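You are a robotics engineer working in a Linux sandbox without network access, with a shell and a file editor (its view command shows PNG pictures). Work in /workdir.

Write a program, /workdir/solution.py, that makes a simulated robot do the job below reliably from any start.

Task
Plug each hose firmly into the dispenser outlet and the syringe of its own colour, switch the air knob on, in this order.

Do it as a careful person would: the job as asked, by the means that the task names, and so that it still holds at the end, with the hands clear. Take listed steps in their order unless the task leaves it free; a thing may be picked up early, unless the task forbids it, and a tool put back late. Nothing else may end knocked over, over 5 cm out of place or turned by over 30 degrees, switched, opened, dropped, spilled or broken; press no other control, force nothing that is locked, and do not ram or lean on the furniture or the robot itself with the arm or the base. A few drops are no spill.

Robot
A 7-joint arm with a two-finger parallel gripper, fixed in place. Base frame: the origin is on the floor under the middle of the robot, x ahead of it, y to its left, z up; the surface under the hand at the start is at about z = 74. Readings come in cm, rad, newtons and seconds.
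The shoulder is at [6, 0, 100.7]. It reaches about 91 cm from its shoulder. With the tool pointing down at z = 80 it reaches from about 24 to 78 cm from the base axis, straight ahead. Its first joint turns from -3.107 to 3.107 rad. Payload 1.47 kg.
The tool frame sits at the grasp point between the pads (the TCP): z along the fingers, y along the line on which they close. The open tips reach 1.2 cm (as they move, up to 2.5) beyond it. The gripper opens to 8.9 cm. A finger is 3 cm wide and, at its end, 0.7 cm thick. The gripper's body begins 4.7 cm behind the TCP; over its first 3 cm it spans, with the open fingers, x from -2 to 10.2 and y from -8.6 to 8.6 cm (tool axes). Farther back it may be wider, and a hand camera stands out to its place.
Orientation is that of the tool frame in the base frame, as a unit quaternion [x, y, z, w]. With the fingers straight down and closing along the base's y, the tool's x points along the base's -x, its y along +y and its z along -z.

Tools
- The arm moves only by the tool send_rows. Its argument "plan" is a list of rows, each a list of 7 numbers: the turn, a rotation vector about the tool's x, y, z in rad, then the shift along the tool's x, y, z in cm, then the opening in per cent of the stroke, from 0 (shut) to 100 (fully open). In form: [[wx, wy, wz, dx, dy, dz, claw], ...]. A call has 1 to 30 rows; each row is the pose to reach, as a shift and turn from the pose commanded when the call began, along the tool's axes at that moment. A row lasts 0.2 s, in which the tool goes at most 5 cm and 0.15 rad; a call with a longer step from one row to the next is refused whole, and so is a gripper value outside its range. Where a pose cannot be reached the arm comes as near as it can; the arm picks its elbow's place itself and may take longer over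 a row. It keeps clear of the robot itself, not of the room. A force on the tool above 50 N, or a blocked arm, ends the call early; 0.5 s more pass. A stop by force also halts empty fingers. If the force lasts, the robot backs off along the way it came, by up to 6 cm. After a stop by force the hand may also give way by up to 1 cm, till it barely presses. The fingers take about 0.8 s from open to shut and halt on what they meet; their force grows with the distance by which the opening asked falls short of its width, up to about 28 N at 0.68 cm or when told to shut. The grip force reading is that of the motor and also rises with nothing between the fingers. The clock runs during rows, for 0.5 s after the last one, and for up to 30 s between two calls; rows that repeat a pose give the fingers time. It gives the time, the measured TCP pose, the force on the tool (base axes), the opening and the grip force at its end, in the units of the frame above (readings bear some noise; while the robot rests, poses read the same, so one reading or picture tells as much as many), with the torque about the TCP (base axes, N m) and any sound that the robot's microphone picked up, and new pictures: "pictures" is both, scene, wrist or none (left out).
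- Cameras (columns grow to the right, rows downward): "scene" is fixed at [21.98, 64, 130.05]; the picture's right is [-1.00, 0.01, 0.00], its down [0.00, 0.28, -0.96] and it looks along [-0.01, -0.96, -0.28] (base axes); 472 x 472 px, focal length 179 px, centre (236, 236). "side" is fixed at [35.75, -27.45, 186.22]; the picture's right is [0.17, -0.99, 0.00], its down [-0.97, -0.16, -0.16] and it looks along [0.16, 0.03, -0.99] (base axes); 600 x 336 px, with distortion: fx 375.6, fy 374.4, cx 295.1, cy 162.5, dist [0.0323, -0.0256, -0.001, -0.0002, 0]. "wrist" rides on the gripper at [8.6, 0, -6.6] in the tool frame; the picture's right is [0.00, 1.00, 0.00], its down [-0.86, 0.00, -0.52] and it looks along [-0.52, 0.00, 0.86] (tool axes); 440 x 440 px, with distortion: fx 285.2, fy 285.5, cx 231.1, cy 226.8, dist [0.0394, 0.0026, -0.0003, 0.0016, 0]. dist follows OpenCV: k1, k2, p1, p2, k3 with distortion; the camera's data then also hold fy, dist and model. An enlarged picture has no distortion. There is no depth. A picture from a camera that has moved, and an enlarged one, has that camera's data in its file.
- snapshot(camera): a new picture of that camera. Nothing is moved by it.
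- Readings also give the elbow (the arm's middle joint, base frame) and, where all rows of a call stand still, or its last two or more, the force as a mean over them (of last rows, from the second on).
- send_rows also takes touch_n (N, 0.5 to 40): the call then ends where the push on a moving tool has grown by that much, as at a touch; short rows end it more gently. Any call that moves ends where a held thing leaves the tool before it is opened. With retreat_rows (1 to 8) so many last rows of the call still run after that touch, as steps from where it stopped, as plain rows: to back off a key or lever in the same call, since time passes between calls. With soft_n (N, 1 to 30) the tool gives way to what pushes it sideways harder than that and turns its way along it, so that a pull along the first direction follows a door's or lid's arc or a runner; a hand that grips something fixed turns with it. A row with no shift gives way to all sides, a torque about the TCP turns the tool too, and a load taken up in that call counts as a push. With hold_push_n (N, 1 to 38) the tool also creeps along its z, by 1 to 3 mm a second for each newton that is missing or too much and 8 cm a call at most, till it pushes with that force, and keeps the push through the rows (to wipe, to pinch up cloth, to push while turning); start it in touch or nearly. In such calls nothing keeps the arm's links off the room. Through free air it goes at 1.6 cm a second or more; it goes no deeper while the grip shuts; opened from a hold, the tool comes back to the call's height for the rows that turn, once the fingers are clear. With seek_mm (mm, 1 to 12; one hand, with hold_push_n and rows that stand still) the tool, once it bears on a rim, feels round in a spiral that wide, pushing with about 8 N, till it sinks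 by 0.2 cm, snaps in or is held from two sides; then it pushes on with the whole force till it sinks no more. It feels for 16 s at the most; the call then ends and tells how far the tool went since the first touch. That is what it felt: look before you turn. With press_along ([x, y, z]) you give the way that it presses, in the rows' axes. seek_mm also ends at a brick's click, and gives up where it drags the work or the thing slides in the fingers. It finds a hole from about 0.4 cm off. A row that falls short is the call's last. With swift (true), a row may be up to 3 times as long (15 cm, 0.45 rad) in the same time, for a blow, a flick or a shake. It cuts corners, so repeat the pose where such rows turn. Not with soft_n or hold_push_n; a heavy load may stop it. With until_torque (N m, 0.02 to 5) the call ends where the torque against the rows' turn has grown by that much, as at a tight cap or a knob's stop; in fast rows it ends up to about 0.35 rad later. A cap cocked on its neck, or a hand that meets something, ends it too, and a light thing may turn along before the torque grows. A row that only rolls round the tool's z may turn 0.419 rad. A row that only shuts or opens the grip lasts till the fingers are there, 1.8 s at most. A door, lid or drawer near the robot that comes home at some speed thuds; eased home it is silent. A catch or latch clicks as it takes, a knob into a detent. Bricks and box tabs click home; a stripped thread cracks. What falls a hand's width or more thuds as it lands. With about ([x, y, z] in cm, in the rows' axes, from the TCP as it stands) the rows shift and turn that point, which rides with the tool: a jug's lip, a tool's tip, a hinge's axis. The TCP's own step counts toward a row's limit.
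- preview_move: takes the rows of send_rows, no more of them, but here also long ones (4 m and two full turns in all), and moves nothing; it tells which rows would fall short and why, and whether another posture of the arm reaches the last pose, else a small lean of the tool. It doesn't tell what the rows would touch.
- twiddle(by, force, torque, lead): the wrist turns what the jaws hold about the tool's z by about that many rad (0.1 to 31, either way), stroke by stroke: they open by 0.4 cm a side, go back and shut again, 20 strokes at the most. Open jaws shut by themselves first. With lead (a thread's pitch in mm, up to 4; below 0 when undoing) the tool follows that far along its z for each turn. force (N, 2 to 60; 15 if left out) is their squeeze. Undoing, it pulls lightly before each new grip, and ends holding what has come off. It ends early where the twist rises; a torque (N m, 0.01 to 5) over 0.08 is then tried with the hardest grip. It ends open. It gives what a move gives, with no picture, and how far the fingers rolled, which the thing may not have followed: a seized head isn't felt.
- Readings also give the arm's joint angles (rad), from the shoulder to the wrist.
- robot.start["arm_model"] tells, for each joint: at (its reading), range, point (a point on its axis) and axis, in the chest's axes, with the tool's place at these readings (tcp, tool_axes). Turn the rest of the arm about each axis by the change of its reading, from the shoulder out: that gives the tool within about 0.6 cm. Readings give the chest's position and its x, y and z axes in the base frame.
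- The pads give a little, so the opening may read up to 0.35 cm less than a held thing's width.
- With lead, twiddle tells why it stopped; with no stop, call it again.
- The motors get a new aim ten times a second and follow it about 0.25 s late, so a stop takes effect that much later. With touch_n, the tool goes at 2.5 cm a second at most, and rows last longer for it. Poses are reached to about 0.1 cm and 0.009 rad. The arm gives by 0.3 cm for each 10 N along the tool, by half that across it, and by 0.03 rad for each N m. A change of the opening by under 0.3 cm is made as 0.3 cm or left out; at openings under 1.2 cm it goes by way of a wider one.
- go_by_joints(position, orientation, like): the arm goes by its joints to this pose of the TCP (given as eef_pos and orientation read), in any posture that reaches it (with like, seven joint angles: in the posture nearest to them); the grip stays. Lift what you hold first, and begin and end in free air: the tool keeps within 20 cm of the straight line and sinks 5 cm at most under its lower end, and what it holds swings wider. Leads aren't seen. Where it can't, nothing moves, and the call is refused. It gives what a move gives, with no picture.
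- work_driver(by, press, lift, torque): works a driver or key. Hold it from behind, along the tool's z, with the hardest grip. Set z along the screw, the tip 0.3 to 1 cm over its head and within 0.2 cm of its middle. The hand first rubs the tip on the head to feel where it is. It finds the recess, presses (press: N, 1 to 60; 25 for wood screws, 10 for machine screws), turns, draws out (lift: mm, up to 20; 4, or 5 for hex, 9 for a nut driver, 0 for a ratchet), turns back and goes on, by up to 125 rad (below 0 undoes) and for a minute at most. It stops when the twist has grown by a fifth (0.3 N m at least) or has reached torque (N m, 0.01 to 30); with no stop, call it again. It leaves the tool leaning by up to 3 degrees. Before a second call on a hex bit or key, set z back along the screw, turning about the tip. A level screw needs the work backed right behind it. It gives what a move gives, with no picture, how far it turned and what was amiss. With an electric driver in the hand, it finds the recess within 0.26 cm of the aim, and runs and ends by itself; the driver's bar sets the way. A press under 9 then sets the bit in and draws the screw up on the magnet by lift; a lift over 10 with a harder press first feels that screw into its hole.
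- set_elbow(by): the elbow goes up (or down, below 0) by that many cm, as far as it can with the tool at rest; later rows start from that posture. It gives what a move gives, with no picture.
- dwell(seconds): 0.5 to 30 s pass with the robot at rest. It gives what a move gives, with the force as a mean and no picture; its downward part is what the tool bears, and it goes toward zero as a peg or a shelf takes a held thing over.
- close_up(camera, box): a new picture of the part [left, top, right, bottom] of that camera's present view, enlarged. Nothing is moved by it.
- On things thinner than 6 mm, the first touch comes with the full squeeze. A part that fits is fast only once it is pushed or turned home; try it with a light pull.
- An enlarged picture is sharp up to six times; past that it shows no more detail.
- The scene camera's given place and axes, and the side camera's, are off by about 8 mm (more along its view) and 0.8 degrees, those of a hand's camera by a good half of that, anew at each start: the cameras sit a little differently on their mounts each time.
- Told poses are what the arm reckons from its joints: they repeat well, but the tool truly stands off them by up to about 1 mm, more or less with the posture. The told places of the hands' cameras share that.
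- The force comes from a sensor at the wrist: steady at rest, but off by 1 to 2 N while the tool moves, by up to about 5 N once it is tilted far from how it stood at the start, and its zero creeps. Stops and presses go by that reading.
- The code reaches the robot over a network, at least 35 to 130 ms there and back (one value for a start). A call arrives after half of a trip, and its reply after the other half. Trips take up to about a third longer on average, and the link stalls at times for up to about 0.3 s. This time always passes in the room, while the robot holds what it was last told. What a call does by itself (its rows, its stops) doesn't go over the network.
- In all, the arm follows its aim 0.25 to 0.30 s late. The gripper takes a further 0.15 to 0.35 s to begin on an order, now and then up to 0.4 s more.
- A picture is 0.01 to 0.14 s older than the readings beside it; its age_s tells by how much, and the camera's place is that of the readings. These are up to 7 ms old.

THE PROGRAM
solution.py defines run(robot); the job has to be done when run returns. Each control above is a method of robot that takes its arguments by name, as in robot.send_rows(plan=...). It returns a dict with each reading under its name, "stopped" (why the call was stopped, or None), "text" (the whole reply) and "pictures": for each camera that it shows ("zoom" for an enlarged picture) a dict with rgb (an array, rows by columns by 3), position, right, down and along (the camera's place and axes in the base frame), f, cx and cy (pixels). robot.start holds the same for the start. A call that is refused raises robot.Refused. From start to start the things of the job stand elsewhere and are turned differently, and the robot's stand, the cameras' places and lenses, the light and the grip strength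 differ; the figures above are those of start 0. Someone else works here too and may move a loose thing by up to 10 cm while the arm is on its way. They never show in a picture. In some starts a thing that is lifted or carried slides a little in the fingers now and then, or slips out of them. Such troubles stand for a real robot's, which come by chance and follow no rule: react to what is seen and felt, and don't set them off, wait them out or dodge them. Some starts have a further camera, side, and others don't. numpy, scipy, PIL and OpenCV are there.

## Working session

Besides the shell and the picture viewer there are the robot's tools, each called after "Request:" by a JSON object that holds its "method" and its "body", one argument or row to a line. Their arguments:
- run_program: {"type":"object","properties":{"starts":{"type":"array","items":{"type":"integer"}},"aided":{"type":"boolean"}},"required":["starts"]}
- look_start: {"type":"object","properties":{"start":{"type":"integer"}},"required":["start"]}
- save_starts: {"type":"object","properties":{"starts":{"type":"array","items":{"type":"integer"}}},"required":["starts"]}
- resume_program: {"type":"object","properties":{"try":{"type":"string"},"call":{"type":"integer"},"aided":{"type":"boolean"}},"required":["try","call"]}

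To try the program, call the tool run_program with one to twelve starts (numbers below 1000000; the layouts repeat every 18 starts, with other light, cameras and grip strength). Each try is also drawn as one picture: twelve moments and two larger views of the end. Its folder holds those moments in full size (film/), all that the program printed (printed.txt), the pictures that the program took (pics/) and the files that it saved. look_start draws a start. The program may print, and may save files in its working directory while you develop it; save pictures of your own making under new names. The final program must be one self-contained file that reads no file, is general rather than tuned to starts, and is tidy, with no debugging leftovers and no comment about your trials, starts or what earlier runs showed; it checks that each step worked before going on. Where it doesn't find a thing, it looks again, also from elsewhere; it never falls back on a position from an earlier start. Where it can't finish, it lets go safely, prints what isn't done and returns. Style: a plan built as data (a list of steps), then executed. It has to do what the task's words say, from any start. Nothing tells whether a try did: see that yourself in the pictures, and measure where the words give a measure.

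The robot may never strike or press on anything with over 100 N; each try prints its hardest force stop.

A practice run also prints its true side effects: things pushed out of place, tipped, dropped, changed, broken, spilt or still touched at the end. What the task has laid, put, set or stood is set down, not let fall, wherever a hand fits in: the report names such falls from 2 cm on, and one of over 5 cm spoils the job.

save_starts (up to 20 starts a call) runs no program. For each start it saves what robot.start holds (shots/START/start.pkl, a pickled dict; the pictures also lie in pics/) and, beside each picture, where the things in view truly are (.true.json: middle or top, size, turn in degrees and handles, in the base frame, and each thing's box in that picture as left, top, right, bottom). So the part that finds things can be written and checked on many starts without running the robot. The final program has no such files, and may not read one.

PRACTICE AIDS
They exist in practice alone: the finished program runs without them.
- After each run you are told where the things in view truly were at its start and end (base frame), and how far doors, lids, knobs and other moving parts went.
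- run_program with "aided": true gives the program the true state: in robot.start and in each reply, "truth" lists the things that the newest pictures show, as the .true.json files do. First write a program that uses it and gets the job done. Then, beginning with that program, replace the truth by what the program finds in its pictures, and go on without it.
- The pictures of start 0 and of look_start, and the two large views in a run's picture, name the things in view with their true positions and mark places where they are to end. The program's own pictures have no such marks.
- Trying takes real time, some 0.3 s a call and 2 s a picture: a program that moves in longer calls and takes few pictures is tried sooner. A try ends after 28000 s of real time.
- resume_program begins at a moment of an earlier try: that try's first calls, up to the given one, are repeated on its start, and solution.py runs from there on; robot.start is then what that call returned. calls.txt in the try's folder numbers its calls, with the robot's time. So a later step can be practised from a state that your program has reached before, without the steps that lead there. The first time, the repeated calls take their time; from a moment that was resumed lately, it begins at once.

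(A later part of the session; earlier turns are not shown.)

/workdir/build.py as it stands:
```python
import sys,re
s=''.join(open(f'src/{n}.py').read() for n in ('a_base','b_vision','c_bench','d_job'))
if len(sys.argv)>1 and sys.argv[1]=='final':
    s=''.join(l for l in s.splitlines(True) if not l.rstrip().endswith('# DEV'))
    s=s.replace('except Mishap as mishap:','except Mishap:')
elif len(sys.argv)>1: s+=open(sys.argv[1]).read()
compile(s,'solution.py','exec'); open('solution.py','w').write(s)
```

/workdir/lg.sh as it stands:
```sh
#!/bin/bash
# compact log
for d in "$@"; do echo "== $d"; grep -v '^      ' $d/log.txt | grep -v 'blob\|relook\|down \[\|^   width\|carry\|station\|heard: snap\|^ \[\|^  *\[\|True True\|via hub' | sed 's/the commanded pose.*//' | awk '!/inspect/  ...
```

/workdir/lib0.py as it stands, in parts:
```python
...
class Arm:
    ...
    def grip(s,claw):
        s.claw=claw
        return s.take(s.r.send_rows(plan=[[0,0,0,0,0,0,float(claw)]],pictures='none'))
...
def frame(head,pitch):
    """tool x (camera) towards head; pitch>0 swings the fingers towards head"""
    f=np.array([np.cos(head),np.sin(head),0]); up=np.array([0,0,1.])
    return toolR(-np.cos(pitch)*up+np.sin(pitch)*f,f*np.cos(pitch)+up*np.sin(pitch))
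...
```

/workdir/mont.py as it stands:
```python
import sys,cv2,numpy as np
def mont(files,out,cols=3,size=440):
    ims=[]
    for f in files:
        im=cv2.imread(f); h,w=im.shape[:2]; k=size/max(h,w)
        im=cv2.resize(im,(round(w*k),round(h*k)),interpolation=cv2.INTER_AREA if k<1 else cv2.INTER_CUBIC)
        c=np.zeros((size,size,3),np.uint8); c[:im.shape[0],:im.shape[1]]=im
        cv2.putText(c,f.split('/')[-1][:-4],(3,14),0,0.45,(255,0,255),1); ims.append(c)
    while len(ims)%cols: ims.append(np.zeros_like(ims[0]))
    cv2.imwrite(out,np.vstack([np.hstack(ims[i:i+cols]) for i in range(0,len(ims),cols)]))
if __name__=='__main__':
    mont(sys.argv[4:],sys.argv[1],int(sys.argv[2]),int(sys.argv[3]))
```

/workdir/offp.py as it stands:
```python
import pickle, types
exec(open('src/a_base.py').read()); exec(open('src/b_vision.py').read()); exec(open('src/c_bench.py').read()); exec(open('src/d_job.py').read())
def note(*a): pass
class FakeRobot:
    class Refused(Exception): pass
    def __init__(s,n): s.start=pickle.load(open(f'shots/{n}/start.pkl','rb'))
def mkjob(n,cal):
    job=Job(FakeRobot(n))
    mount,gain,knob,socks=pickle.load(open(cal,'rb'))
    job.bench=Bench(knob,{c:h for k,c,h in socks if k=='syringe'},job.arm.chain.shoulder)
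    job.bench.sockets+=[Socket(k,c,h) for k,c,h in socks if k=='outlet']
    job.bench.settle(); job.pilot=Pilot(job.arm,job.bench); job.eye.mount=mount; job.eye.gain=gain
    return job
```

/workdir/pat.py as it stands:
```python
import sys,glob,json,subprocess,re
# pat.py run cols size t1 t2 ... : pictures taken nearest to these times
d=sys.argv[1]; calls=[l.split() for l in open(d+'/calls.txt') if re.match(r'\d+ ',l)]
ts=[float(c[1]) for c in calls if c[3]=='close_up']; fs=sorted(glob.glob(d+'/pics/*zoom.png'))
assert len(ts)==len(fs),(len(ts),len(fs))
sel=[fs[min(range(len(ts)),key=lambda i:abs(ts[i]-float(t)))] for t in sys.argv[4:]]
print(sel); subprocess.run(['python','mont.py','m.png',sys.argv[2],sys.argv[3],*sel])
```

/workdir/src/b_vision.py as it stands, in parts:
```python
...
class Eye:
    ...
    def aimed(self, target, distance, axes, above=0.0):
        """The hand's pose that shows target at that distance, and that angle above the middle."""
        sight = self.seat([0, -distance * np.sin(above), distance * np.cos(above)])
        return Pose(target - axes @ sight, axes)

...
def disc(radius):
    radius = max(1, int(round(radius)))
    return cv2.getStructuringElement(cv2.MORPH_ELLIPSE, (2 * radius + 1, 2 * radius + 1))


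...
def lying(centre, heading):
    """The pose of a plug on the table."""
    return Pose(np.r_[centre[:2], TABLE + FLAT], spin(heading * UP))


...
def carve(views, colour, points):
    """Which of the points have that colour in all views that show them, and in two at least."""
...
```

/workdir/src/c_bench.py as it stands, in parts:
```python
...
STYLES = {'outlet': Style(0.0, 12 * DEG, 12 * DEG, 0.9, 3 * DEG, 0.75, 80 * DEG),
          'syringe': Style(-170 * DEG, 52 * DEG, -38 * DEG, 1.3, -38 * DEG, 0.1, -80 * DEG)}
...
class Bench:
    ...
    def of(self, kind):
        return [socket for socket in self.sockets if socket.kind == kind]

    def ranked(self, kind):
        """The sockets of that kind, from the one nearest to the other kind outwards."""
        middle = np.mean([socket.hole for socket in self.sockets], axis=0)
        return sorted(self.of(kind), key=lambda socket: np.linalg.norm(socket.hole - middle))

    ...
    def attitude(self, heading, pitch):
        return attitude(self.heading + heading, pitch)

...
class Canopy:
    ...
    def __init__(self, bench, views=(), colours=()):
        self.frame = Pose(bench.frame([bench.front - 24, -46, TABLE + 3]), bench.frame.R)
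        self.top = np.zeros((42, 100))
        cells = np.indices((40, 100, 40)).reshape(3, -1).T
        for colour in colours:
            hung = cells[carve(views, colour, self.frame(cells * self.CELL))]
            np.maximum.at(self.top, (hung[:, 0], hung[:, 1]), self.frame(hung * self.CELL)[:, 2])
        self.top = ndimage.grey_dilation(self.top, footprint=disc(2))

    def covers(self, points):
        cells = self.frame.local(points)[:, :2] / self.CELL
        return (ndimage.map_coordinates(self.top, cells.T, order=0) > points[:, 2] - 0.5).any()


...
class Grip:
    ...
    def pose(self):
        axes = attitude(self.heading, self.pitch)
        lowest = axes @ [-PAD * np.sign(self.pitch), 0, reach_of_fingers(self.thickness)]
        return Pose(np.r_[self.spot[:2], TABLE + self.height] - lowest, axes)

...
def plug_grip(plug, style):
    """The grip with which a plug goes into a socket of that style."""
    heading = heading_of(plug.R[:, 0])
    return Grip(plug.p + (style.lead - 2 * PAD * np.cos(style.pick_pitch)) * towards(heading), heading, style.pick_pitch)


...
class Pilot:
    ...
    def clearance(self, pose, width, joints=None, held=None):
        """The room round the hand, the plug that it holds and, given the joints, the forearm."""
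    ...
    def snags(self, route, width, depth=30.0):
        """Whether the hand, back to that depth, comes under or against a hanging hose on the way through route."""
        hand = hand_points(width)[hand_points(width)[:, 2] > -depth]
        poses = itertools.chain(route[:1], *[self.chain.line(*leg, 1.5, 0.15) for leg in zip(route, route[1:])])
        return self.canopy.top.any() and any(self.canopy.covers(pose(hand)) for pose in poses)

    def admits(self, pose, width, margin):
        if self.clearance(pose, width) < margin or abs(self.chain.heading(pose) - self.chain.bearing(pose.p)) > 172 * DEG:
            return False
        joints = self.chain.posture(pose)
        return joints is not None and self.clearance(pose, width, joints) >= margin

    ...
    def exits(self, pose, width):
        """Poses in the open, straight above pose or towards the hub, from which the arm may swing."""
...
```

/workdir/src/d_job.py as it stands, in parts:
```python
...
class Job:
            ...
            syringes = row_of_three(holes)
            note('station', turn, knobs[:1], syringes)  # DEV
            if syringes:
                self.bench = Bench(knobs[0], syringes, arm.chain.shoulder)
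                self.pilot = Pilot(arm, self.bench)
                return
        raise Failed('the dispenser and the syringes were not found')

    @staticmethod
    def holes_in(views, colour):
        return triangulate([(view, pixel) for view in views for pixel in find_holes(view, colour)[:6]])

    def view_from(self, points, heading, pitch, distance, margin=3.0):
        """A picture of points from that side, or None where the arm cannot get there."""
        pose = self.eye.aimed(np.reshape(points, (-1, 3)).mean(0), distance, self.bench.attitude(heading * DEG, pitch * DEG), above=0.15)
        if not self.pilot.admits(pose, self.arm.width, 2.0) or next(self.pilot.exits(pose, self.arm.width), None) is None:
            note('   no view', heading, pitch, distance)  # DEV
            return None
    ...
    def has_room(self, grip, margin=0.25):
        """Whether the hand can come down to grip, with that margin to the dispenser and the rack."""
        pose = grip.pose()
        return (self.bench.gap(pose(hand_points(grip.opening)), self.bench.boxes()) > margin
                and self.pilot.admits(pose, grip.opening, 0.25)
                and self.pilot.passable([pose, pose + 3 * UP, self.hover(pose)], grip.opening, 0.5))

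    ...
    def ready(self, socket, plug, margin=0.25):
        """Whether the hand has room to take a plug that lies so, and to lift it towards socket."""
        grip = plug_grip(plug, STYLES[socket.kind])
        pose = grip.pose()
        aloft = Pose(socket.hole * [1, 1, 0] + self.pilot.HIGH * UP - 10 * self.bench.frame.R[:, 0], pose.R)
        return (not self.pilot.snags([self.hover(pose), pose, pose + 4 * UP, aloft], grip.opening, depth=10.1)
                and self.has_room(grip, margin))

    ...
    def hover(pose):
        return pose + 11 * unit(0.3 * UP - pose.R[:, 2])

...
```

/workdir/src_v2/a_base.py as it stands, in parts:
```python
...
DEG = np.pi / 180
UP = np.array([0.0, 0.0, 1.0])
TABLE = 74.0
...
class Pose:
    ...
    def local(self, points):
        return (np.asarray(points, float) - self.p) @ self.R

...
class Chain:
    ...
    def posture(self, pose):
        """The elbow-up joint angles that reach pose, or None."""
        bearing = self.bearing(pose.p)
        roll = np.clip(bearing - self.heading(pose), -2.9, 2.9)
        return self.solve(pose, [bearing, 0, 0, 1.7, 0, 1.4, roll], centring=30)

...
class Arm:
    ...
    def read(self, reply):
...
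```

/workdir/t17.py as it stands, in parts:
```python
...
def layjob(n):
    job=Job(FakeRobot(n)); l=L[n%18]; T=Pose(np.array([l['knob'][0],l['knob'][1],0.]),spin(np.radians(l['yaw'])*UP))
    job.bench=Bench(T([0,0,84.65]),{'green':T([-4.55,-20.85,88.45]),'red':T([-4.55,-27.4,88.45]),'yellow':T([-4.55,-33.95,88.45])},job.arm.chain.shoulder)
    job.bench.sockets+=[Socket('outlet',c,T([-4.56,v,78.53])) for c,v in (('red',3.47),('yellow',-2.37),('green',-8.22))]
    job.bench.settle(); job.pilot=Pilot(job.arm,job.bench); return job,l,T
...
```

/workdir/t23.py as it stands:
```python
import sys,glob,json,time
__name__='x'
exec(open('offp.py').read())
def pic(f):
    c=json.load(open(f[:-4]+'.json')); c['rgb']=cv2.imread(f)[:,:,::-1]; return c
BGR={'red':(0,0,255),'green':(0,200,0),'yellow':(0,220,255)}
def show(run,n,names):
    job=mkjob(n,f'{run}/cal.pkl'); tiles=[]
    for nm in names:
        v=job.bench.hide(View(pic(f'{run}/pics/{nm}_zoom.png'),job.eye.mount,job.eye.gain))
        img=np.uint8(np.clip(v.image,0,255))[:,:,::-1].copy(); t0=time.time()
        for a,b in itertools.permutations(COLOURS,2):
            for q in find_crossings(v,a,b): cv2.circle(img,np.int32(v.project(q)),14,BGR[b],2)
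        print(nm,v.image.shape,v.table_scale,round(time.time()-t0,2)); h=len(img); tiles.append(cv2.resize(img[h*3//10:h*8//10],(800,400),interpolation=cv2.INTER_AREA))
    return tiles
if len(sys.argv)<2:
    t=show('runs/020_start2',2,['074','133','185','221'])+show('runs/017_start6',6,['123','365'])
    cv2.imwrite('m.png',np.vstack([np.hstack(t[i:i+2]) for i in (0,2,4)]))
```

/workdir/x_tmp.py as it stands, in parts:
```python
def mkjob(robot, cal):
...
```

View /workdir/m.png

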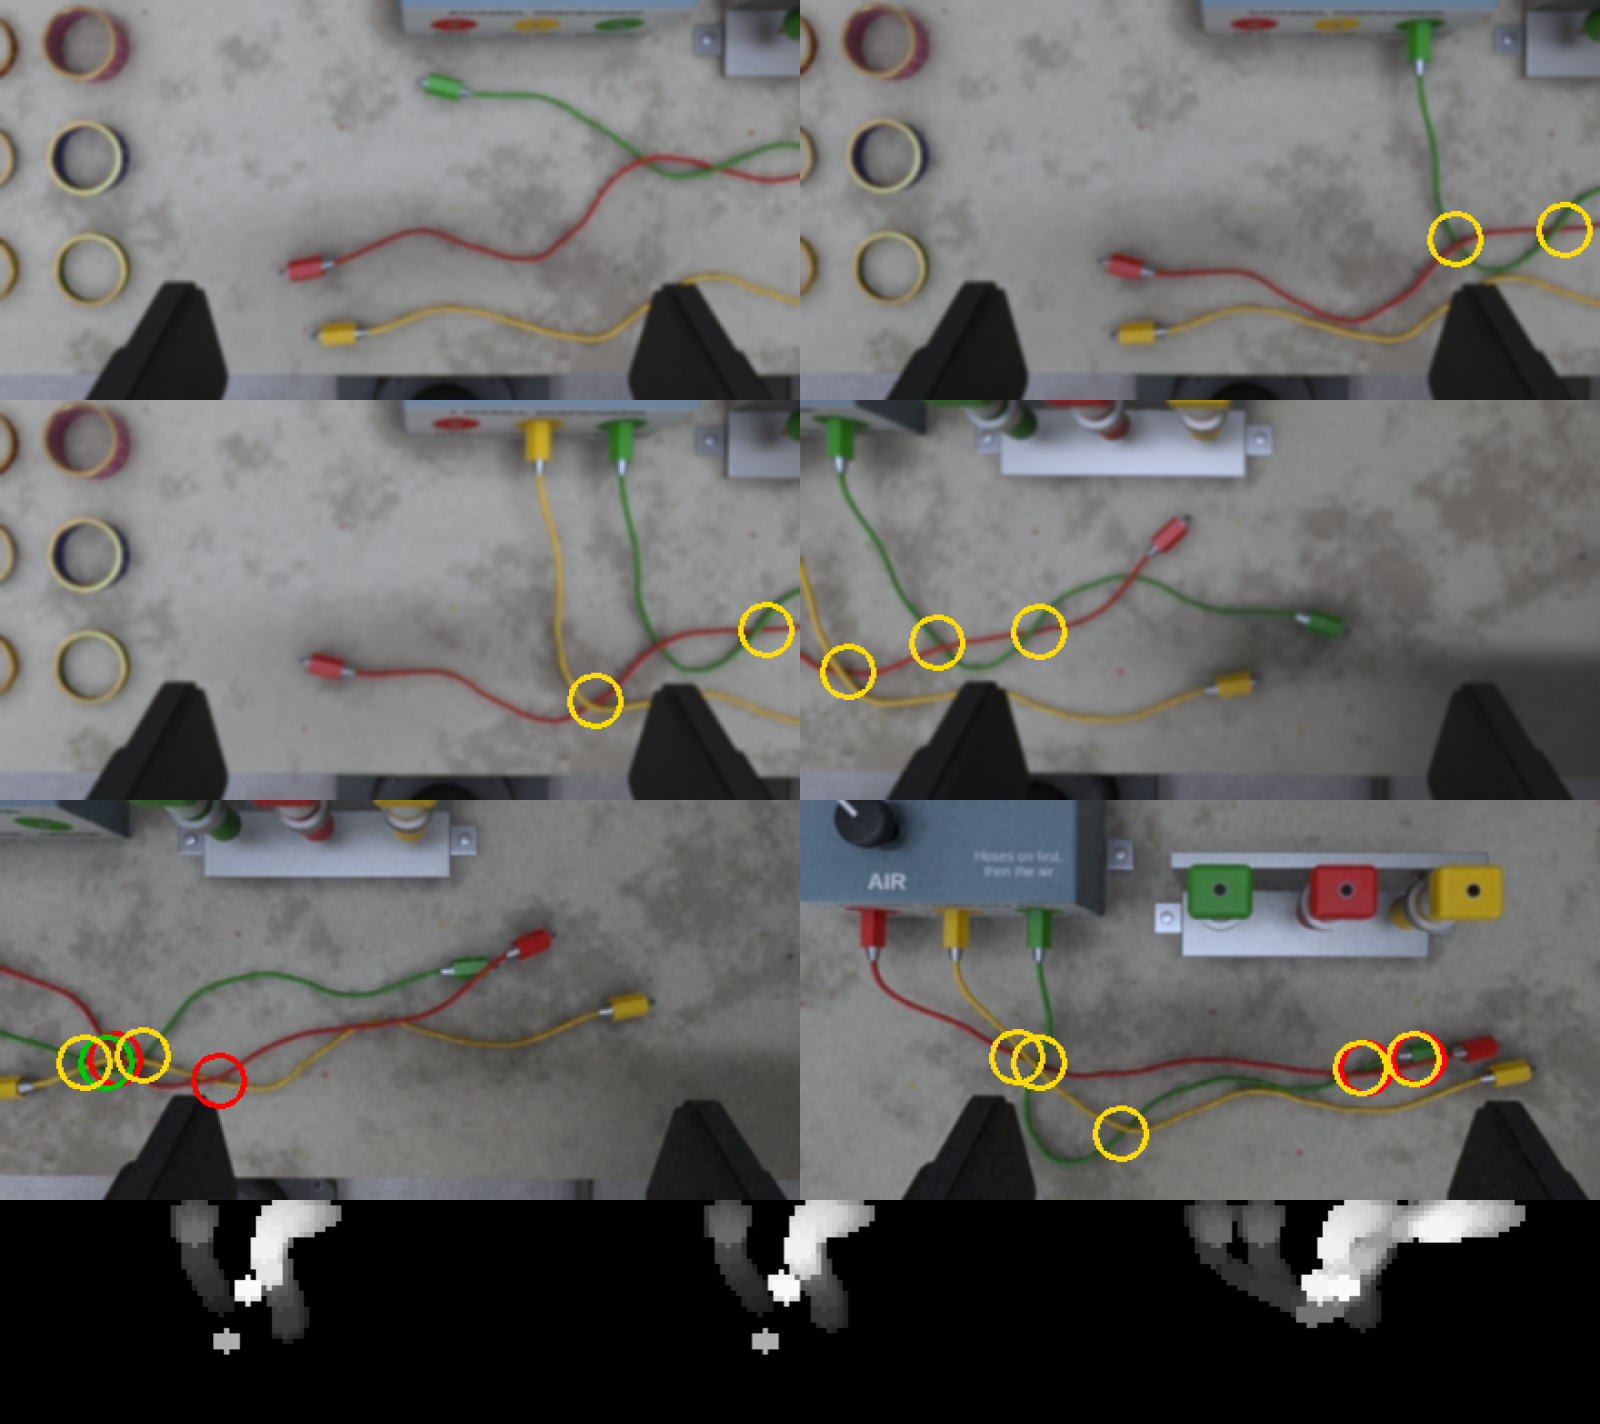

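```bash
cd /workdir && sed -i 's/^assert len(ts)==len(fs).*/ts=ts[-len(fs):]/' pat.py && cat > t24.py <<'EOF'
import sys
sys.argv.append('x')
exec(open('t23.py').read())
job=mkjob(2,'runs/020_start2/cal.pkl'); b=job.bench
for s in b.of('outlet'): s.state='home'
b.ranked('syringe')[0].state='home'; red=b.ranked('syringe')[1]
top=cv2.imread('runs/021_start2/canopy_0458.png',0)[::4,::4][::-1,::-1]/10.; job.pilot.canopy.top=np.where(top>0,top+TABLE,0)
for u,v,h in ((-17.89,-36.88,-79),(-26.3,-33.9,-116),(-20,-36,-80),(-22,-36,-90),(-14,-38,-80)):
    plug=lying(b.frame([u,v,0]),b.heading+h*DEG); g=plug_grip(plug,STYLES['syringe']); pose=g.pose()
    aloft = Pose(red.hole * [1, 1, 0] + job.pilot.HIGH * UP - 10 * b.frame.R[:, 0], pose.R)
    print(u,v,h,job.has_room(g),job.pilot.snags([job.hover(pose),pose],2.7,10.1),job.pilot.snags([pose,pose+4*UP,aloft],2.7,10.1),job.pilot.snags([job.hover(pose),pose],2.7),job.pilot.clearance(pose,2.7),job.arm.chain.posture(pose))
EOF
python t24.py; python pat.py runs/021_start2 4 400 298 299.5 332 408 412 416 463 623 682 727 850 902
```

```text
-17.89 -36.88 -79 True False True True 1.7612198844236873 [ 0.37  0.47 -0.05  2.22 -1.82  0.68  2.58]
-26.3 -33.9 -116 True False True True 1.7612198844236873 [ 0.54  0.49 -0.12  2.19 -1.11  0.99  2.57]
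-20 -36 -80 True False True True 1.7612198844236873 [ 0.35  0.42 -0.04  2.29 -1.84  0.7   2.62]
-22 -36 -90 True False True True 1.7612198844236873 [ 0.42  0.43 -0.07  2.29 -1.62  0.77  2.59]
-14 -38 -80 True False True True 1.7612198844236873 [ 0.44  0.56 -0.11  2.08 -1.7   0.66  2.49]
['runs/021_start2/pics/223_zoom.png', 'runs/021_start2/pics/223_zoom.png', 'runs/021_start2/pics/240_zoom.png', 'runs/021_start2/pics/293_zoom.png', 'runs/021_start2/pics/293_zoom.png', 'runs/021_start2/pics/296_zoom.png', 'runs/021_start2/pics/323_zoom.png', 'runs/021_start2/pics/420_zoom.png', 'runs/021_start2/pics/443_zoom.png', 'runs/021_start2/pics/465_zoom.png', 'runs/021_start2/pics/531_zoom.png', 'runs/021_start2/pics/553_zoom.png']
```

View /workdir/m.png

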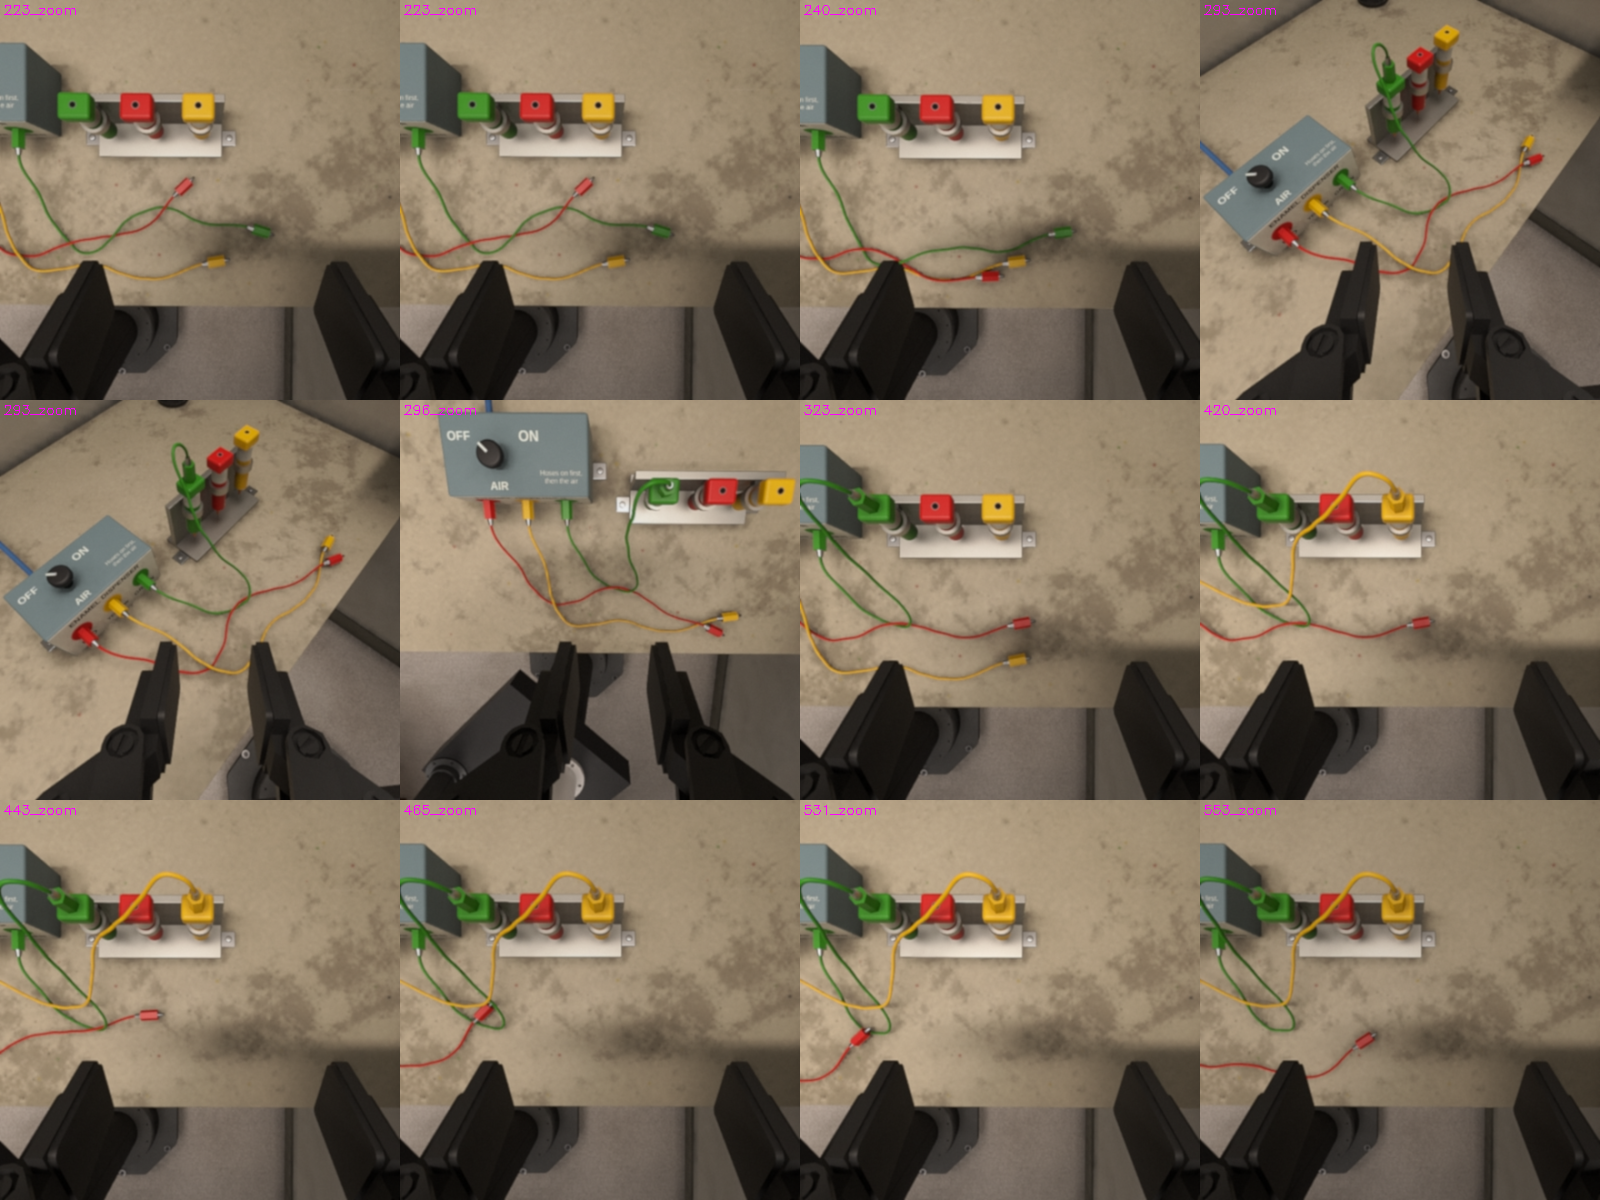

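```bash
cd /workdir && python - <<'EOF'
p='src/d_job.py'; s=open(p).read()
a=s.index('        aloft = Pose(socket.hole'); b=s.index('    @staticmethod\n    def hover')
s=s[:a]+'''        aloft = socket.hole * [1, 1, 0] + self.pilot.HIGH * UP - 10 * self.bench.frame.R[:, 0]
        return (not self.pilot.canopy.covers(np.linspace(plug.p + 4 * UP, aloft, 40))
                and not self.pilot.snags([self.hover(pose), pose], grip.opening, depth=10.1) and self.has_room(grip, margin))

'''+s[b:]
open(p,'w').write(s)
p='src/c_bench.py'; s=open(p).read()
s=s.replace('''        cells = np.indices((40, 100, 40)).reshape(3, -1).T
        for colour in colours:
            hung = cells[carve(views, colour, self.frame(cells * self.CELL))]
            np.maximum.at(self.top, (hung[:, 0], hung[:, 1]), self.frame(hung * self.CELL)[:, 2])
        self.top = ndimage.grey_dilation(self.top, footprint=disc(2))
''','''        cells = self.frame(np.moveaxis(np.indices((40, 100, 40)), 0, -1) * self.CELL)
        for colour in colours:
            labels, _ = ndimage.label(carve(views, colour, cells.reshape(-1, 3)).reshape(40, 100, 40), np.ones((3, 3, 3)))
            hung = (labels > 0) & (np.bincount(labels.ravel())[labels] >= 15)
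            self.top = np.maximum(self.top, (hung * cells[..., 2]).max(2))
        self.top = ndimage.grey_dilation(self.top, footprint=disc(2))
''').replace("self.top = np.zeros((42, 100))","self.top = np.zeros((40, 100))")
open(p,'w').write(s)
EOF
cat > t25.py <<'EOF'
__name__='x'
exec(open('t17.py').read())
V=[(50,55,38),(-50,55,38),(0,17,38),(0,58,38),(-30,40,42),(30,31,42),(70,55,36),(90,52,36),(-80,55,36),(0,5,36),(40,45,38),(-130,10,36),(130,10,36)]
print(V)
for n in range(18):
    job,l,T=layjob(n); b=job.bench
    for s in b.sockets: s.state='home'
    area = np.array([o.hole for o in b.sockets]) * [1, 1, 0] + (TABLE + 9) * UP - 9 * b.frame.R[:, 0]
    out=[]
    for h,p,d in V:
        pose=job.eye.aimed(area.mean(0),d,b.attitude(h*DEG,p*DEG),above=0.15)
        out.append('x' if job.pilot.admits(pose,3.2,2.0) and next(job.pilot.exits(pose,3.2),None) is not None else '.')
        if n==0: print((h,p,d),b.frame.local((pose*job.eye.seat).p),b.frame.local(pose.p))
    print(n,' '.join(out))
EOF
python t25.py
```

```text
[(50, 55, 38), (-50, 55, 38), (0, 17, 38), (0, 58, 38), (-30, 40, 42), (30, 31, 42), (70, 55, 36), (90, 52, 36), (-80, 55, 36), (0, 5, 36), (40, 45, 38), (-130, 10, 36), (130, 10, 36)]
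(50, 55, 38) [-26.72 -30.53 115.03] [-26.41 -30.13 104.13]
(-50, 55, 38) [-26.67   0.79 115.03] [-26.33   0.42 104.13]
(0, 17, 38) [ -9.94 -14.86 120.83] [-16.26 -14.84 111.92]
(0, 58, 38) [-35.64 -14.86 113.92] [-34.57 -14.84 103.06]
(-30, 40, 42) [-24.5   -8.53 123.05] [-26.51  -7.34 112.38]
(30, 31, 42) [-18.97 -17.98 124.53] [-22.43 -19.95 114.37]
(70, 55, 36) [-20.2  -33.07 113.35] [-20.05 -32.59 102.44]
(90, 52, 36) [-13.58 -32.64 114.32] [-13.6  -32.71 103.4 ]
(-80, 55, 36) [-16.89   4.19 113.35] [-16.78   3.7  102.44]
(0, 5, 36) [ -2.75 -14.86 117.34] [-10.79 -14.84 109.95]
(40, 45, 38) [-24.73 -24.23 118.1 ] [-25.82 -25.11 107.27]
(-130, 10, 36) [-18.53 -20.86 118.15] [-13.78 -15.23 110.08]
(130, 10, 36) [-18.57  -8.95 118.15] [-13.86 -14.6  110.08]
0 . x x x x x . . x x x x x
1 . x x . x x . x x x x x x
2 . x x . x x . . x x x x x
3 . x x x x x . . x x x x x
4 . x x x x x . . x x x x x
5 . x x x x x . . x x x x x
6 . x x x x x . . x x x x x
7 . x x x x x . . x x x x x
8 . x x x x x . . x x x x x
9 . x x x x x . . x x x x x
10 . x x x x x . x x x x x x
11 . x x . x x . x x x x x x
12 . x x . x x . x x x x x x
13 . x x . x x . . x x x x x
14 . x x x x x . . x x x x x
15 . . x . x x . x x x x x x
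16 . x x x x x . . x x x x x
17 . x x . x x . x x x x x x
```

```bash
cd /workdir && sed -i 's/    CANOPY_VIEWS = .*/    CANOPY_VIEWS = [(-80, 55, 36), (0, 5, 36), (40, 45, 38), (-30, 40, 42), (30, 31, 42)]/' src/d_job.py && python build.py
```

```text
(no output)
```

Request:
{"method": "run_program", "body": {
  "starts": [22,31,27,29]
}}

```text
start 22: the program ran to its end; ended at 548 s after 338 calls; force stops 0; side effects: none; picture: runs/022_start22/film.png
truly, at the start (base frame, cm): yellow hose middle [41.4, 20.2, 74.3]; yellow hose plug middle [21.9, 34.6, 74.7], turned 54.0 degrees; yellow hose plug middle [60.9, 5.9, 74.7], turned -126.0 degrees; green hose middle [58.1, 14.2, 74.4]; green hose plug middle [38.3, 28.1, 74.7], turned 49.0 degrees; green hose plug middle [78.2, 0.9, 74.7], turned -126.0 degrees; red hose middle [54.5, 16.4, 74.4]; red hose plug middle [39.1, 34.4, 74.7], turned 43.0 degrees; red hose plug middle [70.8, -1.1, 74.7], turned -138.0 degrees; air knob middle [50.0, 41.4, 84.2], turned to 0.0 degrees (shut 0.0, open 90.0)
truly, at the end (base frame, cm): yellow hose middle [56.0, 21.6, 83.9]; yellow hose plug middle [47.5, 35.5, 78.5], turned -44.0 degrees; yellow hose plug middle [70.7, 14.2, 89.7], turned 85.0 degrees; green hose middle [53.5, 22.5, 81.3]; green hose plug middle [51.6, 31.4, 78.5], turned -44.0 degrees; green hose plug middle [61.5, 23.4, 89.7], turned 84.0 degrees; red hose middle [52.4, 26.3, 83.8]; red hose plug middle [43.4, 39.6, 78.5], turned -44.0 degrees; red hose plug middle [66.1, 18.8, 89.7], turned 85.0 degrees; air knob middle [50.0, 41.4, 84.2], turned to 90.0 degrees (shut 0.0, open 90.0)
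truly, parts that move: air knob turns from 0 (shut) to 90 (open) degrees: 0 at the start, 0 to 90 on the way, 90 at the end

start 31: the program ran to its end; ended at 1049 s after 622 calls; force stops 0; side effects: none; picture: runs/022_start31/film.png
truly, at the start (base frame, cm): yellow hose middle [49.8, 14.4, 74.4]; yellow hose plug middle [29.0, 26.5, 74.7], turned 59.0 degrees; yellow hose plug middle [70.5, 2.0, 74.7], turned -125.0 degrees; green hose middle [38.1, 29.6, 74.5]; green hose plug middle [24.8, 49.5, 74.7], turned 35.0 degrees; green hose plug middle [52.0, 9.8, 74.7], turned -149.0 degrees; red hose middle [46.3, 20.5, 74.3]; red hose plug middle [31.8, 39.9, 74.7], turned 37.0 degrees; red hose plug middle [60.6, 1.0, 74.7], turned -144.0 degrees; air knob middle [46.5, 44.9, 84.2], turned to 0.0 degrees (shut 0.0, open 90.0)
truly, at the end (base frame, cm): yellow hose middle [50.5, 22.3, 77.3]; yellow hose plug middle [44.0, 39.0, 78.5], turned -44.0 degrees; yellow hose plug middle [57.1, 3.1, 74.7], turned 173.0 degrees; green hose middle [48.9, 26.5, 82.1]; green hose plug middle [48.0, 34.8, 78.5], turned -43.0 degrees; green hose plug middle [58.0, 26.9, 89.7], turned 88.0 degrees; red hose middle [49.4, 27.9, 81.6]; red hose plug middle [39.9, 43.1, 78.5], turned -43.0 degrees; red hose plug middle [62.6, 22.3, 89.7], turned 86.0 degrees; air knob middle [46.5, 44.9, 84.2], turned to 0.0 degrees (shut 0.0, open 90.0)
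truly, parts that move: air knob turns from 0 (shut) to 90 (open) degrees: 0 at the start, 0 to 0 on the way, 0 at the end
Not done:
  plug the third syringe (the yellow plug could not be laid free)
  check all plugs (the yellow plug could not be laid free)
  switch the air on (the air stays off, for no plug is home in the yellow syringe)

start 27: the program ran to its end; ended at 562 s after 357 calls; force stops 0; side effects: none; picture: runs/022_start27/film.png
truly, at the start (base frame, cm): yellow hose middle [38.5, 25.7, 74.4]; yellow hose plug middle [22.2, 43.6, 74.7], turned 40.0 degrees; yellow hose plug middle [55.3, 8.4, 74.7], turned -135.0 degrees; green hose middle [47.8, 20.2, 74.4]; green hose plug middle [31.7, 38.0, 74.7], turned 43.0 degrees; green hose plug middle [63.9, 2.2, 74.7], turned -141.0 degrees; red hose middle [54.9, 29.0, 74.3]; red hose plug middle [42.2, 49.6, 74.7], turned 32.0 degrees; red hose plug middle [67.6, 8.4, 74.7], turned -148.0 degrees; air knob middle [53.5, 44.9, 84.2], turned to 0.0 degrees (shut 0.0, open 90.0)
truly, at the end (base frame, cm): yellow hose middle [60.1, 25.4, 83.6]; yellow hose plug middle [51.1, 39.0, 78.5], turned -45.0 degrees; yellow hose plug middle [74.2, 17.7, 89.7], turned 86.0 degrees; green hose middle [56.3, 25.5, 80.9]; green hose plug middle [55.2, 34.9, 78.5], turned -44.0 degrees; green hose plug middle [65.0, 26.9, 89.7], turned 85.0 degrees; red hose middle [56.7, 29.6, 83.7]; red hose plug middle [47.0, 43.1, 78.5], turned -43.0 degrees; red hose plug middle [69.6, 22.3, 89.7], turned 86.0 degrees; air knob middle [53.5, 44.9, 84.2], turned to 90.0 degrees (shut 0.0, open 90.0)
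truly, parts that move: air knob turns from 0 (shut) to 90 (open) degrees: 0 at the start, 0 to 90 on the way, 90 at the end

start 29: the program ran to its end; ended at 808 s after 481 calls; force stops 0; side effects: none; picture: runs/022_start29/film.png
truly, at the start (base frame, cm): yellow hose middle [29.5, 18.3, 74.3]; yellow hose plug middle [11.5, 34.5, 74.7], turned 48.0 degrees; yellow hose plug middle [47.6, 2.1, 74.7], turned -132.0 degrees; green hose middle [44.7, 19.7, 74.3]; green hose plug middle [30.8, 39.5, 74.7], turned 35.0 degrees; green hose plug middle [58.7, -0.1, 74.7], turned -145.0 degrees; red hose middle [43.2, 22.8, 74.4]; red hose plug middle [25.4, 39.1, 74.7], turned 49.0 degrees; red hose plug middle [61.5, 6.8, 74.7], turned -133.0 degrees; air knob middle [42.9, 41.4, 84.2], turned to 0.0 degrees (shut 0.0, open 90.0)
truly, at the end (base frame, cm): yellow hose middle [48.7, 21.3, 83.7]; yellow hose plug middle [40.5, 35.5, 78.5], turned -44.0 degrees; yellow hose plug middle [63.6, 14.1, 89.7], turned 95.0 degrees; green hose middle [44.7, 22.3, 81.5]; green hose plug middle [44.5, 31.4, 78.5], turned -44.0 degrees; green hose plug middle [54.4, 23.3, 89.7], turned 104.0 degrees; red hose middle [45.5, 25.4, 83.3]; red hose plug middle [36.4, 39.6, 78.5], turned -43.0 degrees; red hose plug middle [59.0, 18.8, 89.7], turned 88.0 degrees; air knob middle [42.9, 41.4, 84.2], turned to 90.0 degrees (shut 0.0, open 90.0)
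truly, parts that move: air knob turns from 0 (shut) to 90 (open) degrees: 0 at the start, 0 to 90 on the way, 90 at the end
```

```bash
cd /workdir; sed -i "s/| cut -c1-140/| grep -v 'no view\\\\|^adjust\\\\|changed by as much\\\\|knob width\\\\|turned \\\\|ferrule 0.[67]' | awk '!\/gap\/ || (\$NF<0.9)' | cut -c1-140/" lg.sh; ./lg.sh runs/022_*
```

```text
== runs/022_start22
holes 44.82057073428195 [50.11 41.48 84.32] 
124.6 insert green outlet (0, 0) home
176.8 insert yellow outlet (0, 0) home
185.4 free red outlet [-13.7    1.55  74.75] 65 True False True
   shift [-13.41   2.19  74.75] 65 -15 1.732 0.1 [0.49 2.94 0.  ] 6
256.6 insert red outlet (0, 0) home
265.9 free green syringe [ -8.7  -48.76  74.78] -81 True False True
   shift [ -8.7  -48.76  74.78] -81 25 1.732 0.1 [-10.41   3.     0.  ] 6
   crossings red [-14.78 -39.77  74.77] []
349.1 insert green syringe (0, 0) home
415.2 insert red syringe (0, 0) home
484.8 insert yellow syringe (0, 0) home
   left 0.13884028521701447
== runs/022_start27
holes 44.950110002703475 [53.58 44.97 84.66] 
   inspect [ 0.24 -0.02 -0.  ] [ 0.02 -0.03  0.05] 0.889 1.47 tip [ 0.24 -0.02 -0.  ]
   inspect [ 0.26 -0.12 -0.3 ] [26.29 24.01  2.03] 0.905 1.47 tip [ 0.07  0.17 -1.16]
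   inspect [ 0.15 -0.1  -0.5 ] [23.15 23.3  -0.6 ] 0.926 1.47 tip [-0.03  0.06 -1.37]
   inspect [ 0.09  0.02 -0.57] [-22.27  23.06   0.34] 0.919 1.47 tip [-0.09 -0.14 -1.43]
101.5 MISHAP the plug has slid too far in the fingers
169.1 insert green outlet (0, 0) home
219.5 insert yellow outlet (0, 0) home
227.9 free red outlet [-4.68 11.4  74.74] 78 True False True
   shift [-4.68 11.4  74.74] 78 0 1.732 0.1 [-6.92  1.5   0.  ] 6
295.8 insert red outlet (0, 0) home
   crossings red [-15.83 -35.82  74.75] []
   crossings yellow [-24.5  -27.18  74.73] []
352.4 insert green syringe (0, 0) home
417.1 insert red syringe (0, 0) stiff
440.2 behind red syringe home
501.8 insert yellow syringe (0, 0) home
   left -0.19412715737193378
== runs/022_start29
holes 44.889650985335045 [42.93 41.36 84.65] 
79.2 free green outlet [-9.99  7.27 74.77] 81 True False True
   shift [-9.99  7.27 74.77] -99 56 1.732 0.1 [-9.1  1.5  0. ] 6
   inspect [ 0.1   0.04 -0.  ] [ 0.   -0.03 -0.03] 0.925 1.51 tip [0.1  0.04 0.  ]
   inspect [ 0.15 -0.08 -0.07] [29.3  22.96  2.29] 0.913 1.51 tip [-0.02  0.23 -0.88]
   inspect [ 0.08 -0.04 -0.22] [18.91 21.93  0.54] 0.926 1.51 tip [-0.08  0.12 -1.04]
   inspect [-0.09  0.08 -0.49] [-18.57  20.75   0.47] 0.931 1.51 tip [-0.24 -0.03 -1.28]
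127.4 MISHAP the plug has slid too far in the fingers
   shift [-18.99   8.88  74.76] 86 12 1.732 0.1 [-1.52  2.99  0.  ] 6
   inspect [ 0.16  0.05 -0.  ] [ 0.   -0.03 -0.02] 0.909 1.48 tip [0.16 0.04 0.  ]
   inspect [ 0.22 -0.07 -0.1 ] [29.43 22.57  2.15] 0.909 1.48 tip [ 0.05  0.23 -0.9 ]
   inspect [ 0.15 -0.01 -0.23] [17.57 21.61  0.7 ] 0.914 1.48 tip [-0.01  0.15 -1.04]
   inspect [-0.03  0.09 -0.55] [-22.44  21.33   1.13] 0.937 1.48 tip [-0.19 -0.03 -1.36]
194.5 MISHAP the plug has slid too far in the fingers
257.8 insert green outlet (0, 0) home
   inspect [ 0.13 -0.04 -0.  ] [ 0.02 -0.03  0.07] 0.921 1.51 tip [ 0.13 -0.03  0.  ]
   inspect [ 0.16 -0.15 -0.13] [24.84 22.5   1.47] 0.918 1.51 tip [-0.    0.09 -0.95]
   inspect [ 0.04 -0.09 -0.33] [16.83 21.98  0.22] 0.928 1.51 tip [-0.12  0.04 -1.16]
   inspect [ 0.07  0.04 -0.3 ] [-23.34  21.94   0.06] 0.931 1.51 tip [-0.09 -0.13 -1.12]
284.2 MISHAP the plug has slid too far in the fingers
   inspect [ 0.12 -0.03 -0.  ] [ 0.02 -0.03  0.07] 0.921 1.51 tip [ 0.12 -0.03  0.  ]
   inspect [ 0.15 -0.13 -0.14] [27.15 22.32  1.58] 0.92 1.51 tip [-0.02  0.12 -0.94]
   inspect [-0.1  -0.09 -0.56] [17.33 19.85 -0.58] 0.937 1.51 tip [-0.23  0.   -1.31]
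   inspect [ 0.07  0.04 -0.29] [-23.75  21.53   0.3 ] 0.933 1.51 tip [-0.08 -0.12 -1.09]
325.9 MISHAP the plug has slid too far in the fingers
   shift [-26.15  17.33  74.73] 88 0 1.732 0.1 [2.55 0.   0.  ] 6
415.9 insert yellow outlet (0, 0) home
465.3 insert red outlet (0, 0) home
   crossings red [-11.15 -37.54  74.75] []
   inspect [-0.03 -0.08 -0.  ] [-0.   -0.12  0.  ] 0.958 1.68 tip [-0.03 -0.08  0.  ]
521.3 insert green syringe (0, 0) home
586.5 insert red syringe (0, 0) stiff
608.7 behind red syringe home
627.3 MISHAP there is no free way to that place
645.7 MISHAP there is no free way to that place
   shift [-24.3  -31.79  74.73] -65 12 1.732 0.1 [ 1.97 -8.18  0.  ] 6
747.5 insert yellow syringe (0, 0) home
   left -0.39405815702331415
== runs/022_start31
holes 45.41480776526472 [46.68 44.82 84.59] 
122.7 insert green outlet (0, 0) stiff
139.8 behind green outlet home
192.8 insert yellow outlet (0, 0) home
243.9 insert red outlet (0, 0) home
   crossings red [-21.15 -40.12  74.77] []
   shift [-21.47 -29.74  74.74] -92 12 1.732 0.1 [-3.77  0.01  0.  ] 6
   crossings red [-21.22 -38.83  74.75] []
   shift [-25.34 -29.43  74.75] -98 0 1.732 0.51 [10.41 -3.    0.  ] 6
   crossings yellow [-14.57 -42.23  74.73] []
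351.3 insert green syringe (0, 0) stiff
   ferrule 0.82
373.7 behind green syringe home
   crossings yellow [-14.59 -42.25  74.73] []
436.0 insert red syringe (0, 0) home
456.6 free yellow syringe [-12.26 -39.75  74.74] -114 True False True
   shift [-12.55 -40.38  74.74] -114 0 1.732 0.1 [ 0.62 -3.    0.  ] 6
   mishap there is no free way to that place
479.5 free yellow syringe [-12.26 -39.75  74.74] -115 True False True
   shift [-12.56 -40.38  74.74] -115 0 1.732 0.1 [ 0.63 -3.    0.  ] 6
   mishap there is no free way to that place
501.0 free yellow syringe [-12.25 -39.72  74.73] -116 True False True
   shift [-12.79 -40.85  74.73] -116 12 1.732 0.1 [-1.57 -1.58  0.  ] 6
   mishap there is no free way to that place
521.8 free yellow syringe [-12.25 -39.73  74.74] -115 True False True
   shift [-12.78 -40.87  74.74] -115 12 1.732 0.1 [-1.59 -1.57  0.  ] 6
   mishap there is no free way to that place
542.6 free yellow syringe [-12.26 -39.74  74.74] -114 True False True
   shift [-12.26 -39.74  74.74] -99 0 1.732 0.1 [-2.66 -0.05  0.  ] 6
579.7 free yellow syringe [-14.65 -39.81  74.73] -113 True False True
   shift [-14.65 -39.81  74.73] -113 0 1.732 0.1 [ 2.72 -3.    0.  ] 6
   mishap there is no free way to that place
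600.9 free yellow syringe [-14.67 -39.82  74.71] -112 True False True
   shift [-14.67 -39.82  74.71] -112 0 1.732 0.1 [ 2.75 -3.    0.  ] 6
   mishap there is no free way to that place
621.9 free yellow syringe [-14.66 -39.81  74.74] -113 True False True
   shift [-14.93 -40.46  74.74] -113 25 1.732 0.1 [ 0.17 -3.02  0.  ] 6
658.7 free yellow syringe [-13.1  -39.91  74.74] -116 True False True
   shift [-13.1  -39.91  74.74] -116 12 1.732 0.1 [ 0.25 -3.08  0.  ] 6
   mishap there is no free way to that place
679.6 free yellow syringe [-13.08 -39.89  74.74] -115 True False True
   shift [-13.08 -39.89  74.74] -115 12 1.732 0.1 [ 0.22 -3.08  0.  ] 6
   mishap there is no free way to that place
686.0 FAILED plug the third syringe the yellow plug could not be laid free
   gap yellow syringe [ 1.5   0.05 -0.04] 0.0
   gap yellow syringe [ 1.16  0.   -0.03] 0.0
733.0 free yellow syringe [-13.08 -39.85  74.74] -115 True False True
   shift [-12.78 -39.22  74.74] -115 0 1.732 0.1 [ 0.86 -3.58  0.  ] 6
   mishap there is no free way to that place
754.1 free yellow syringe [-13.05 -39.92  74.72] -115 True False True
   shift [-12.75 -39.29  74.72] -115 0 1.732 0.1 [ 0.82 -3.5   0.  ] 6
   mishap there is no free way to that place
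775.0 free yellow syringe [-13.09 -39.91  74.73] -115 True False True
   shift [-13.09 -39.91  74.73] -100 0 1.732 0.1 [ 1.17 -3.    0.  ] 6
815.2 free yellow syringe [-12.39 -41.6   74.73] -107 True False True
   shift [-12.39 -41.6   74.73] -107 0 1.732 0.1 [-2.53  1.5   0.  ] 6
   mishap there is no free way to that place
836.3 free yellow syringe [-12.37 -41.62  74.73] -107 True False True
   shift [-12.37 -41.62  74.73] -107 0 1.732 0.1 [-2.55  1.5   0.  ] 6
   mishap there is no free way to that place
857.9 free yellow syringe [-12.39 -41.61  74.73] -106 True False True
   shift [-12.39 -41.61  74.73] 74 0 1.732 0.1 [-2.54  1.5   0.  ] 6
896.7 free yellow syringe [-14.86 -40.    74.74] -113 True False True
   shift [-15.13 -40.64  74.74] -113 25 1.732 0.1 [-2.62 -0.02  0.  ] 6
934.4 free yellow syringe [-16.98 -39.39  74.74] -127 True False True
   shift [-16.98 -39.39  74.74] -127 12 1.732 0.1 [-3.22 -0.57  0.  ] 6
974.3 free yellow syringe [-19.97 -38.74  74.75] -132 True False True
   shift [-19.97 -38.74  74.75] -132 12 1.732 0.1 [-1.66 -1.28  0.  ] 6
1016.2 free yellow syringe [-20.78 -38.26  74.75] -133 True False True
   shift [-20.78 -38.26  74.75] -133 12 1.732 0.1 [-2.34 -0.27  0.  ] 6
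1040.9 FAILED check all plugs the yellow plug could not be laid free
1042.5 FAILED switch the air on the air stays off, for no plug is home in the yellow syringe
```

```bash
cd /workdir && grep -v '^      ' runs/022_start29/log.txt | sed -n 8,32p | cut -c1-200; python pat.py runs/022_start29 4 400 79 107 112 118 126 277 283 140; cp m.png m1.png; python pat.py runs/022_start31 4 400 447 452 456 1016; python - <<'EOF'
import cv2,numpy as np
cv2.imwrite('/workdir/m.png',np.vstack([cv2.imread('/workdir/m1.png'),cv2.imread('/workdir/m.png')]))
EOF
```

```text
 [ 88.48  88.47  88.49  78.59  78.57  78.56]]
    blob green [58.65 -0.18 74.79] -55 overlap 0.89 [0.43 0.  ]
76.2 free green syringe [-18.17 -40.53  74.79] -100 True True True
    blob red [61.43  6.8  74.75] -43 overlap 0.94 [0.37 0.  ]
76.2 free red syringe [-11.28 -37.54  74.75] -88 True True True
    blob yellow [47.53  2.15 74.73] -43 overlap 0.92 [0.33 0.  ]
76.2 free yellow syringe [-24.41 -31.03  74.73] -88 True True True
    blob green [30.72 39.46 74.77] 125 overlap 0.94 [0.43 0.  ]
79.2 free green outlet [-9.99  7.27 74.77] 81 True False True
   shift [-9.99  7.27 74.77] -99 56 1.732 0.1 [-9.1  1.5  0. ] 6
   down [0.03 0.05 0.01] [ 0.2 -0.4 -0.6]
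   width 1.68
    blob green [23.33 34.2  74.77] 141 overlap 0.94 [0.45 0.  ]
108.6 free green outlet [-18.93   8.76  74.77] 96 True True True
    blob green [23.37 34.2  74.7 ] 141 overlap 0.97 [0.33 0.  ]
   relook [ 0.04  0.   -0.08] 0.9917984265877164 [] [23.37 34.2  74.7 ] 50.83992964238399
   down [-0.    0.04  0.04] [ 0.4 -0.7  0. ]
   width 1.68
   inspect [-0.    0.01 -0.  ] [ 0.01 -0.03  0.03] 0.985 1.68 tip [-0.    0.02  0.  ]
   carry 0 [array([-18.77,   7.68,  79.5 ]), array([-16.43,  -8.2 ,  83.72]), array([-10.43,  -8.2 ,  80.72])]
   inspect [ 0.1   0.04 -0.  ] [ 0.   -0.03 -0.03] 0.925 1.51 tip [0.1  0.04 0.  ]
   inspect [-0.08  0.08 -0.41] [34.73 -4.41 -0.72] 0.99 1.51 tip [-0.09  0.01 -0.25]
   inspect [-0.03  0.07 -0.3 ] [33.05 -8.71  1.41] 0.991 1.51 tip [-0.06  0.03  0.04]
   inspect [ 0.15 -0.08 -0.07] [29.3  22.96  2.29] 0.913 1.51 tip [-0.02  0.23 -0.88]
   inspect [-0.11  0.06 -0.48] [34.98 -3.19 -0.11] 0.992 1.51 tip [-0.11  0.02 -0.37]
['runs/022_start29/pics/069_zoom.png', 'runs/022_start29/pics/087_zoom.png', 'runs/022_start29/pics/091_zoom.png', 'runs/022_start29/pics/097_zoom.png', 'runs/022_start29/pics/100_zoom.png', 'runs/022_start29/pics/195_zoom.png', 'runs/022_start29/pics/197_zoom.png', 'runs/022_start29/pics/110_zoom.png']
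['runs/022_start31/pics/333_zoom.png', 'runs/022_start31/pics/337_zoom.png', 'runs/022_start31/pics/341_zoom.png', 'runs/022_start31/pics/664_zoom.png']
```

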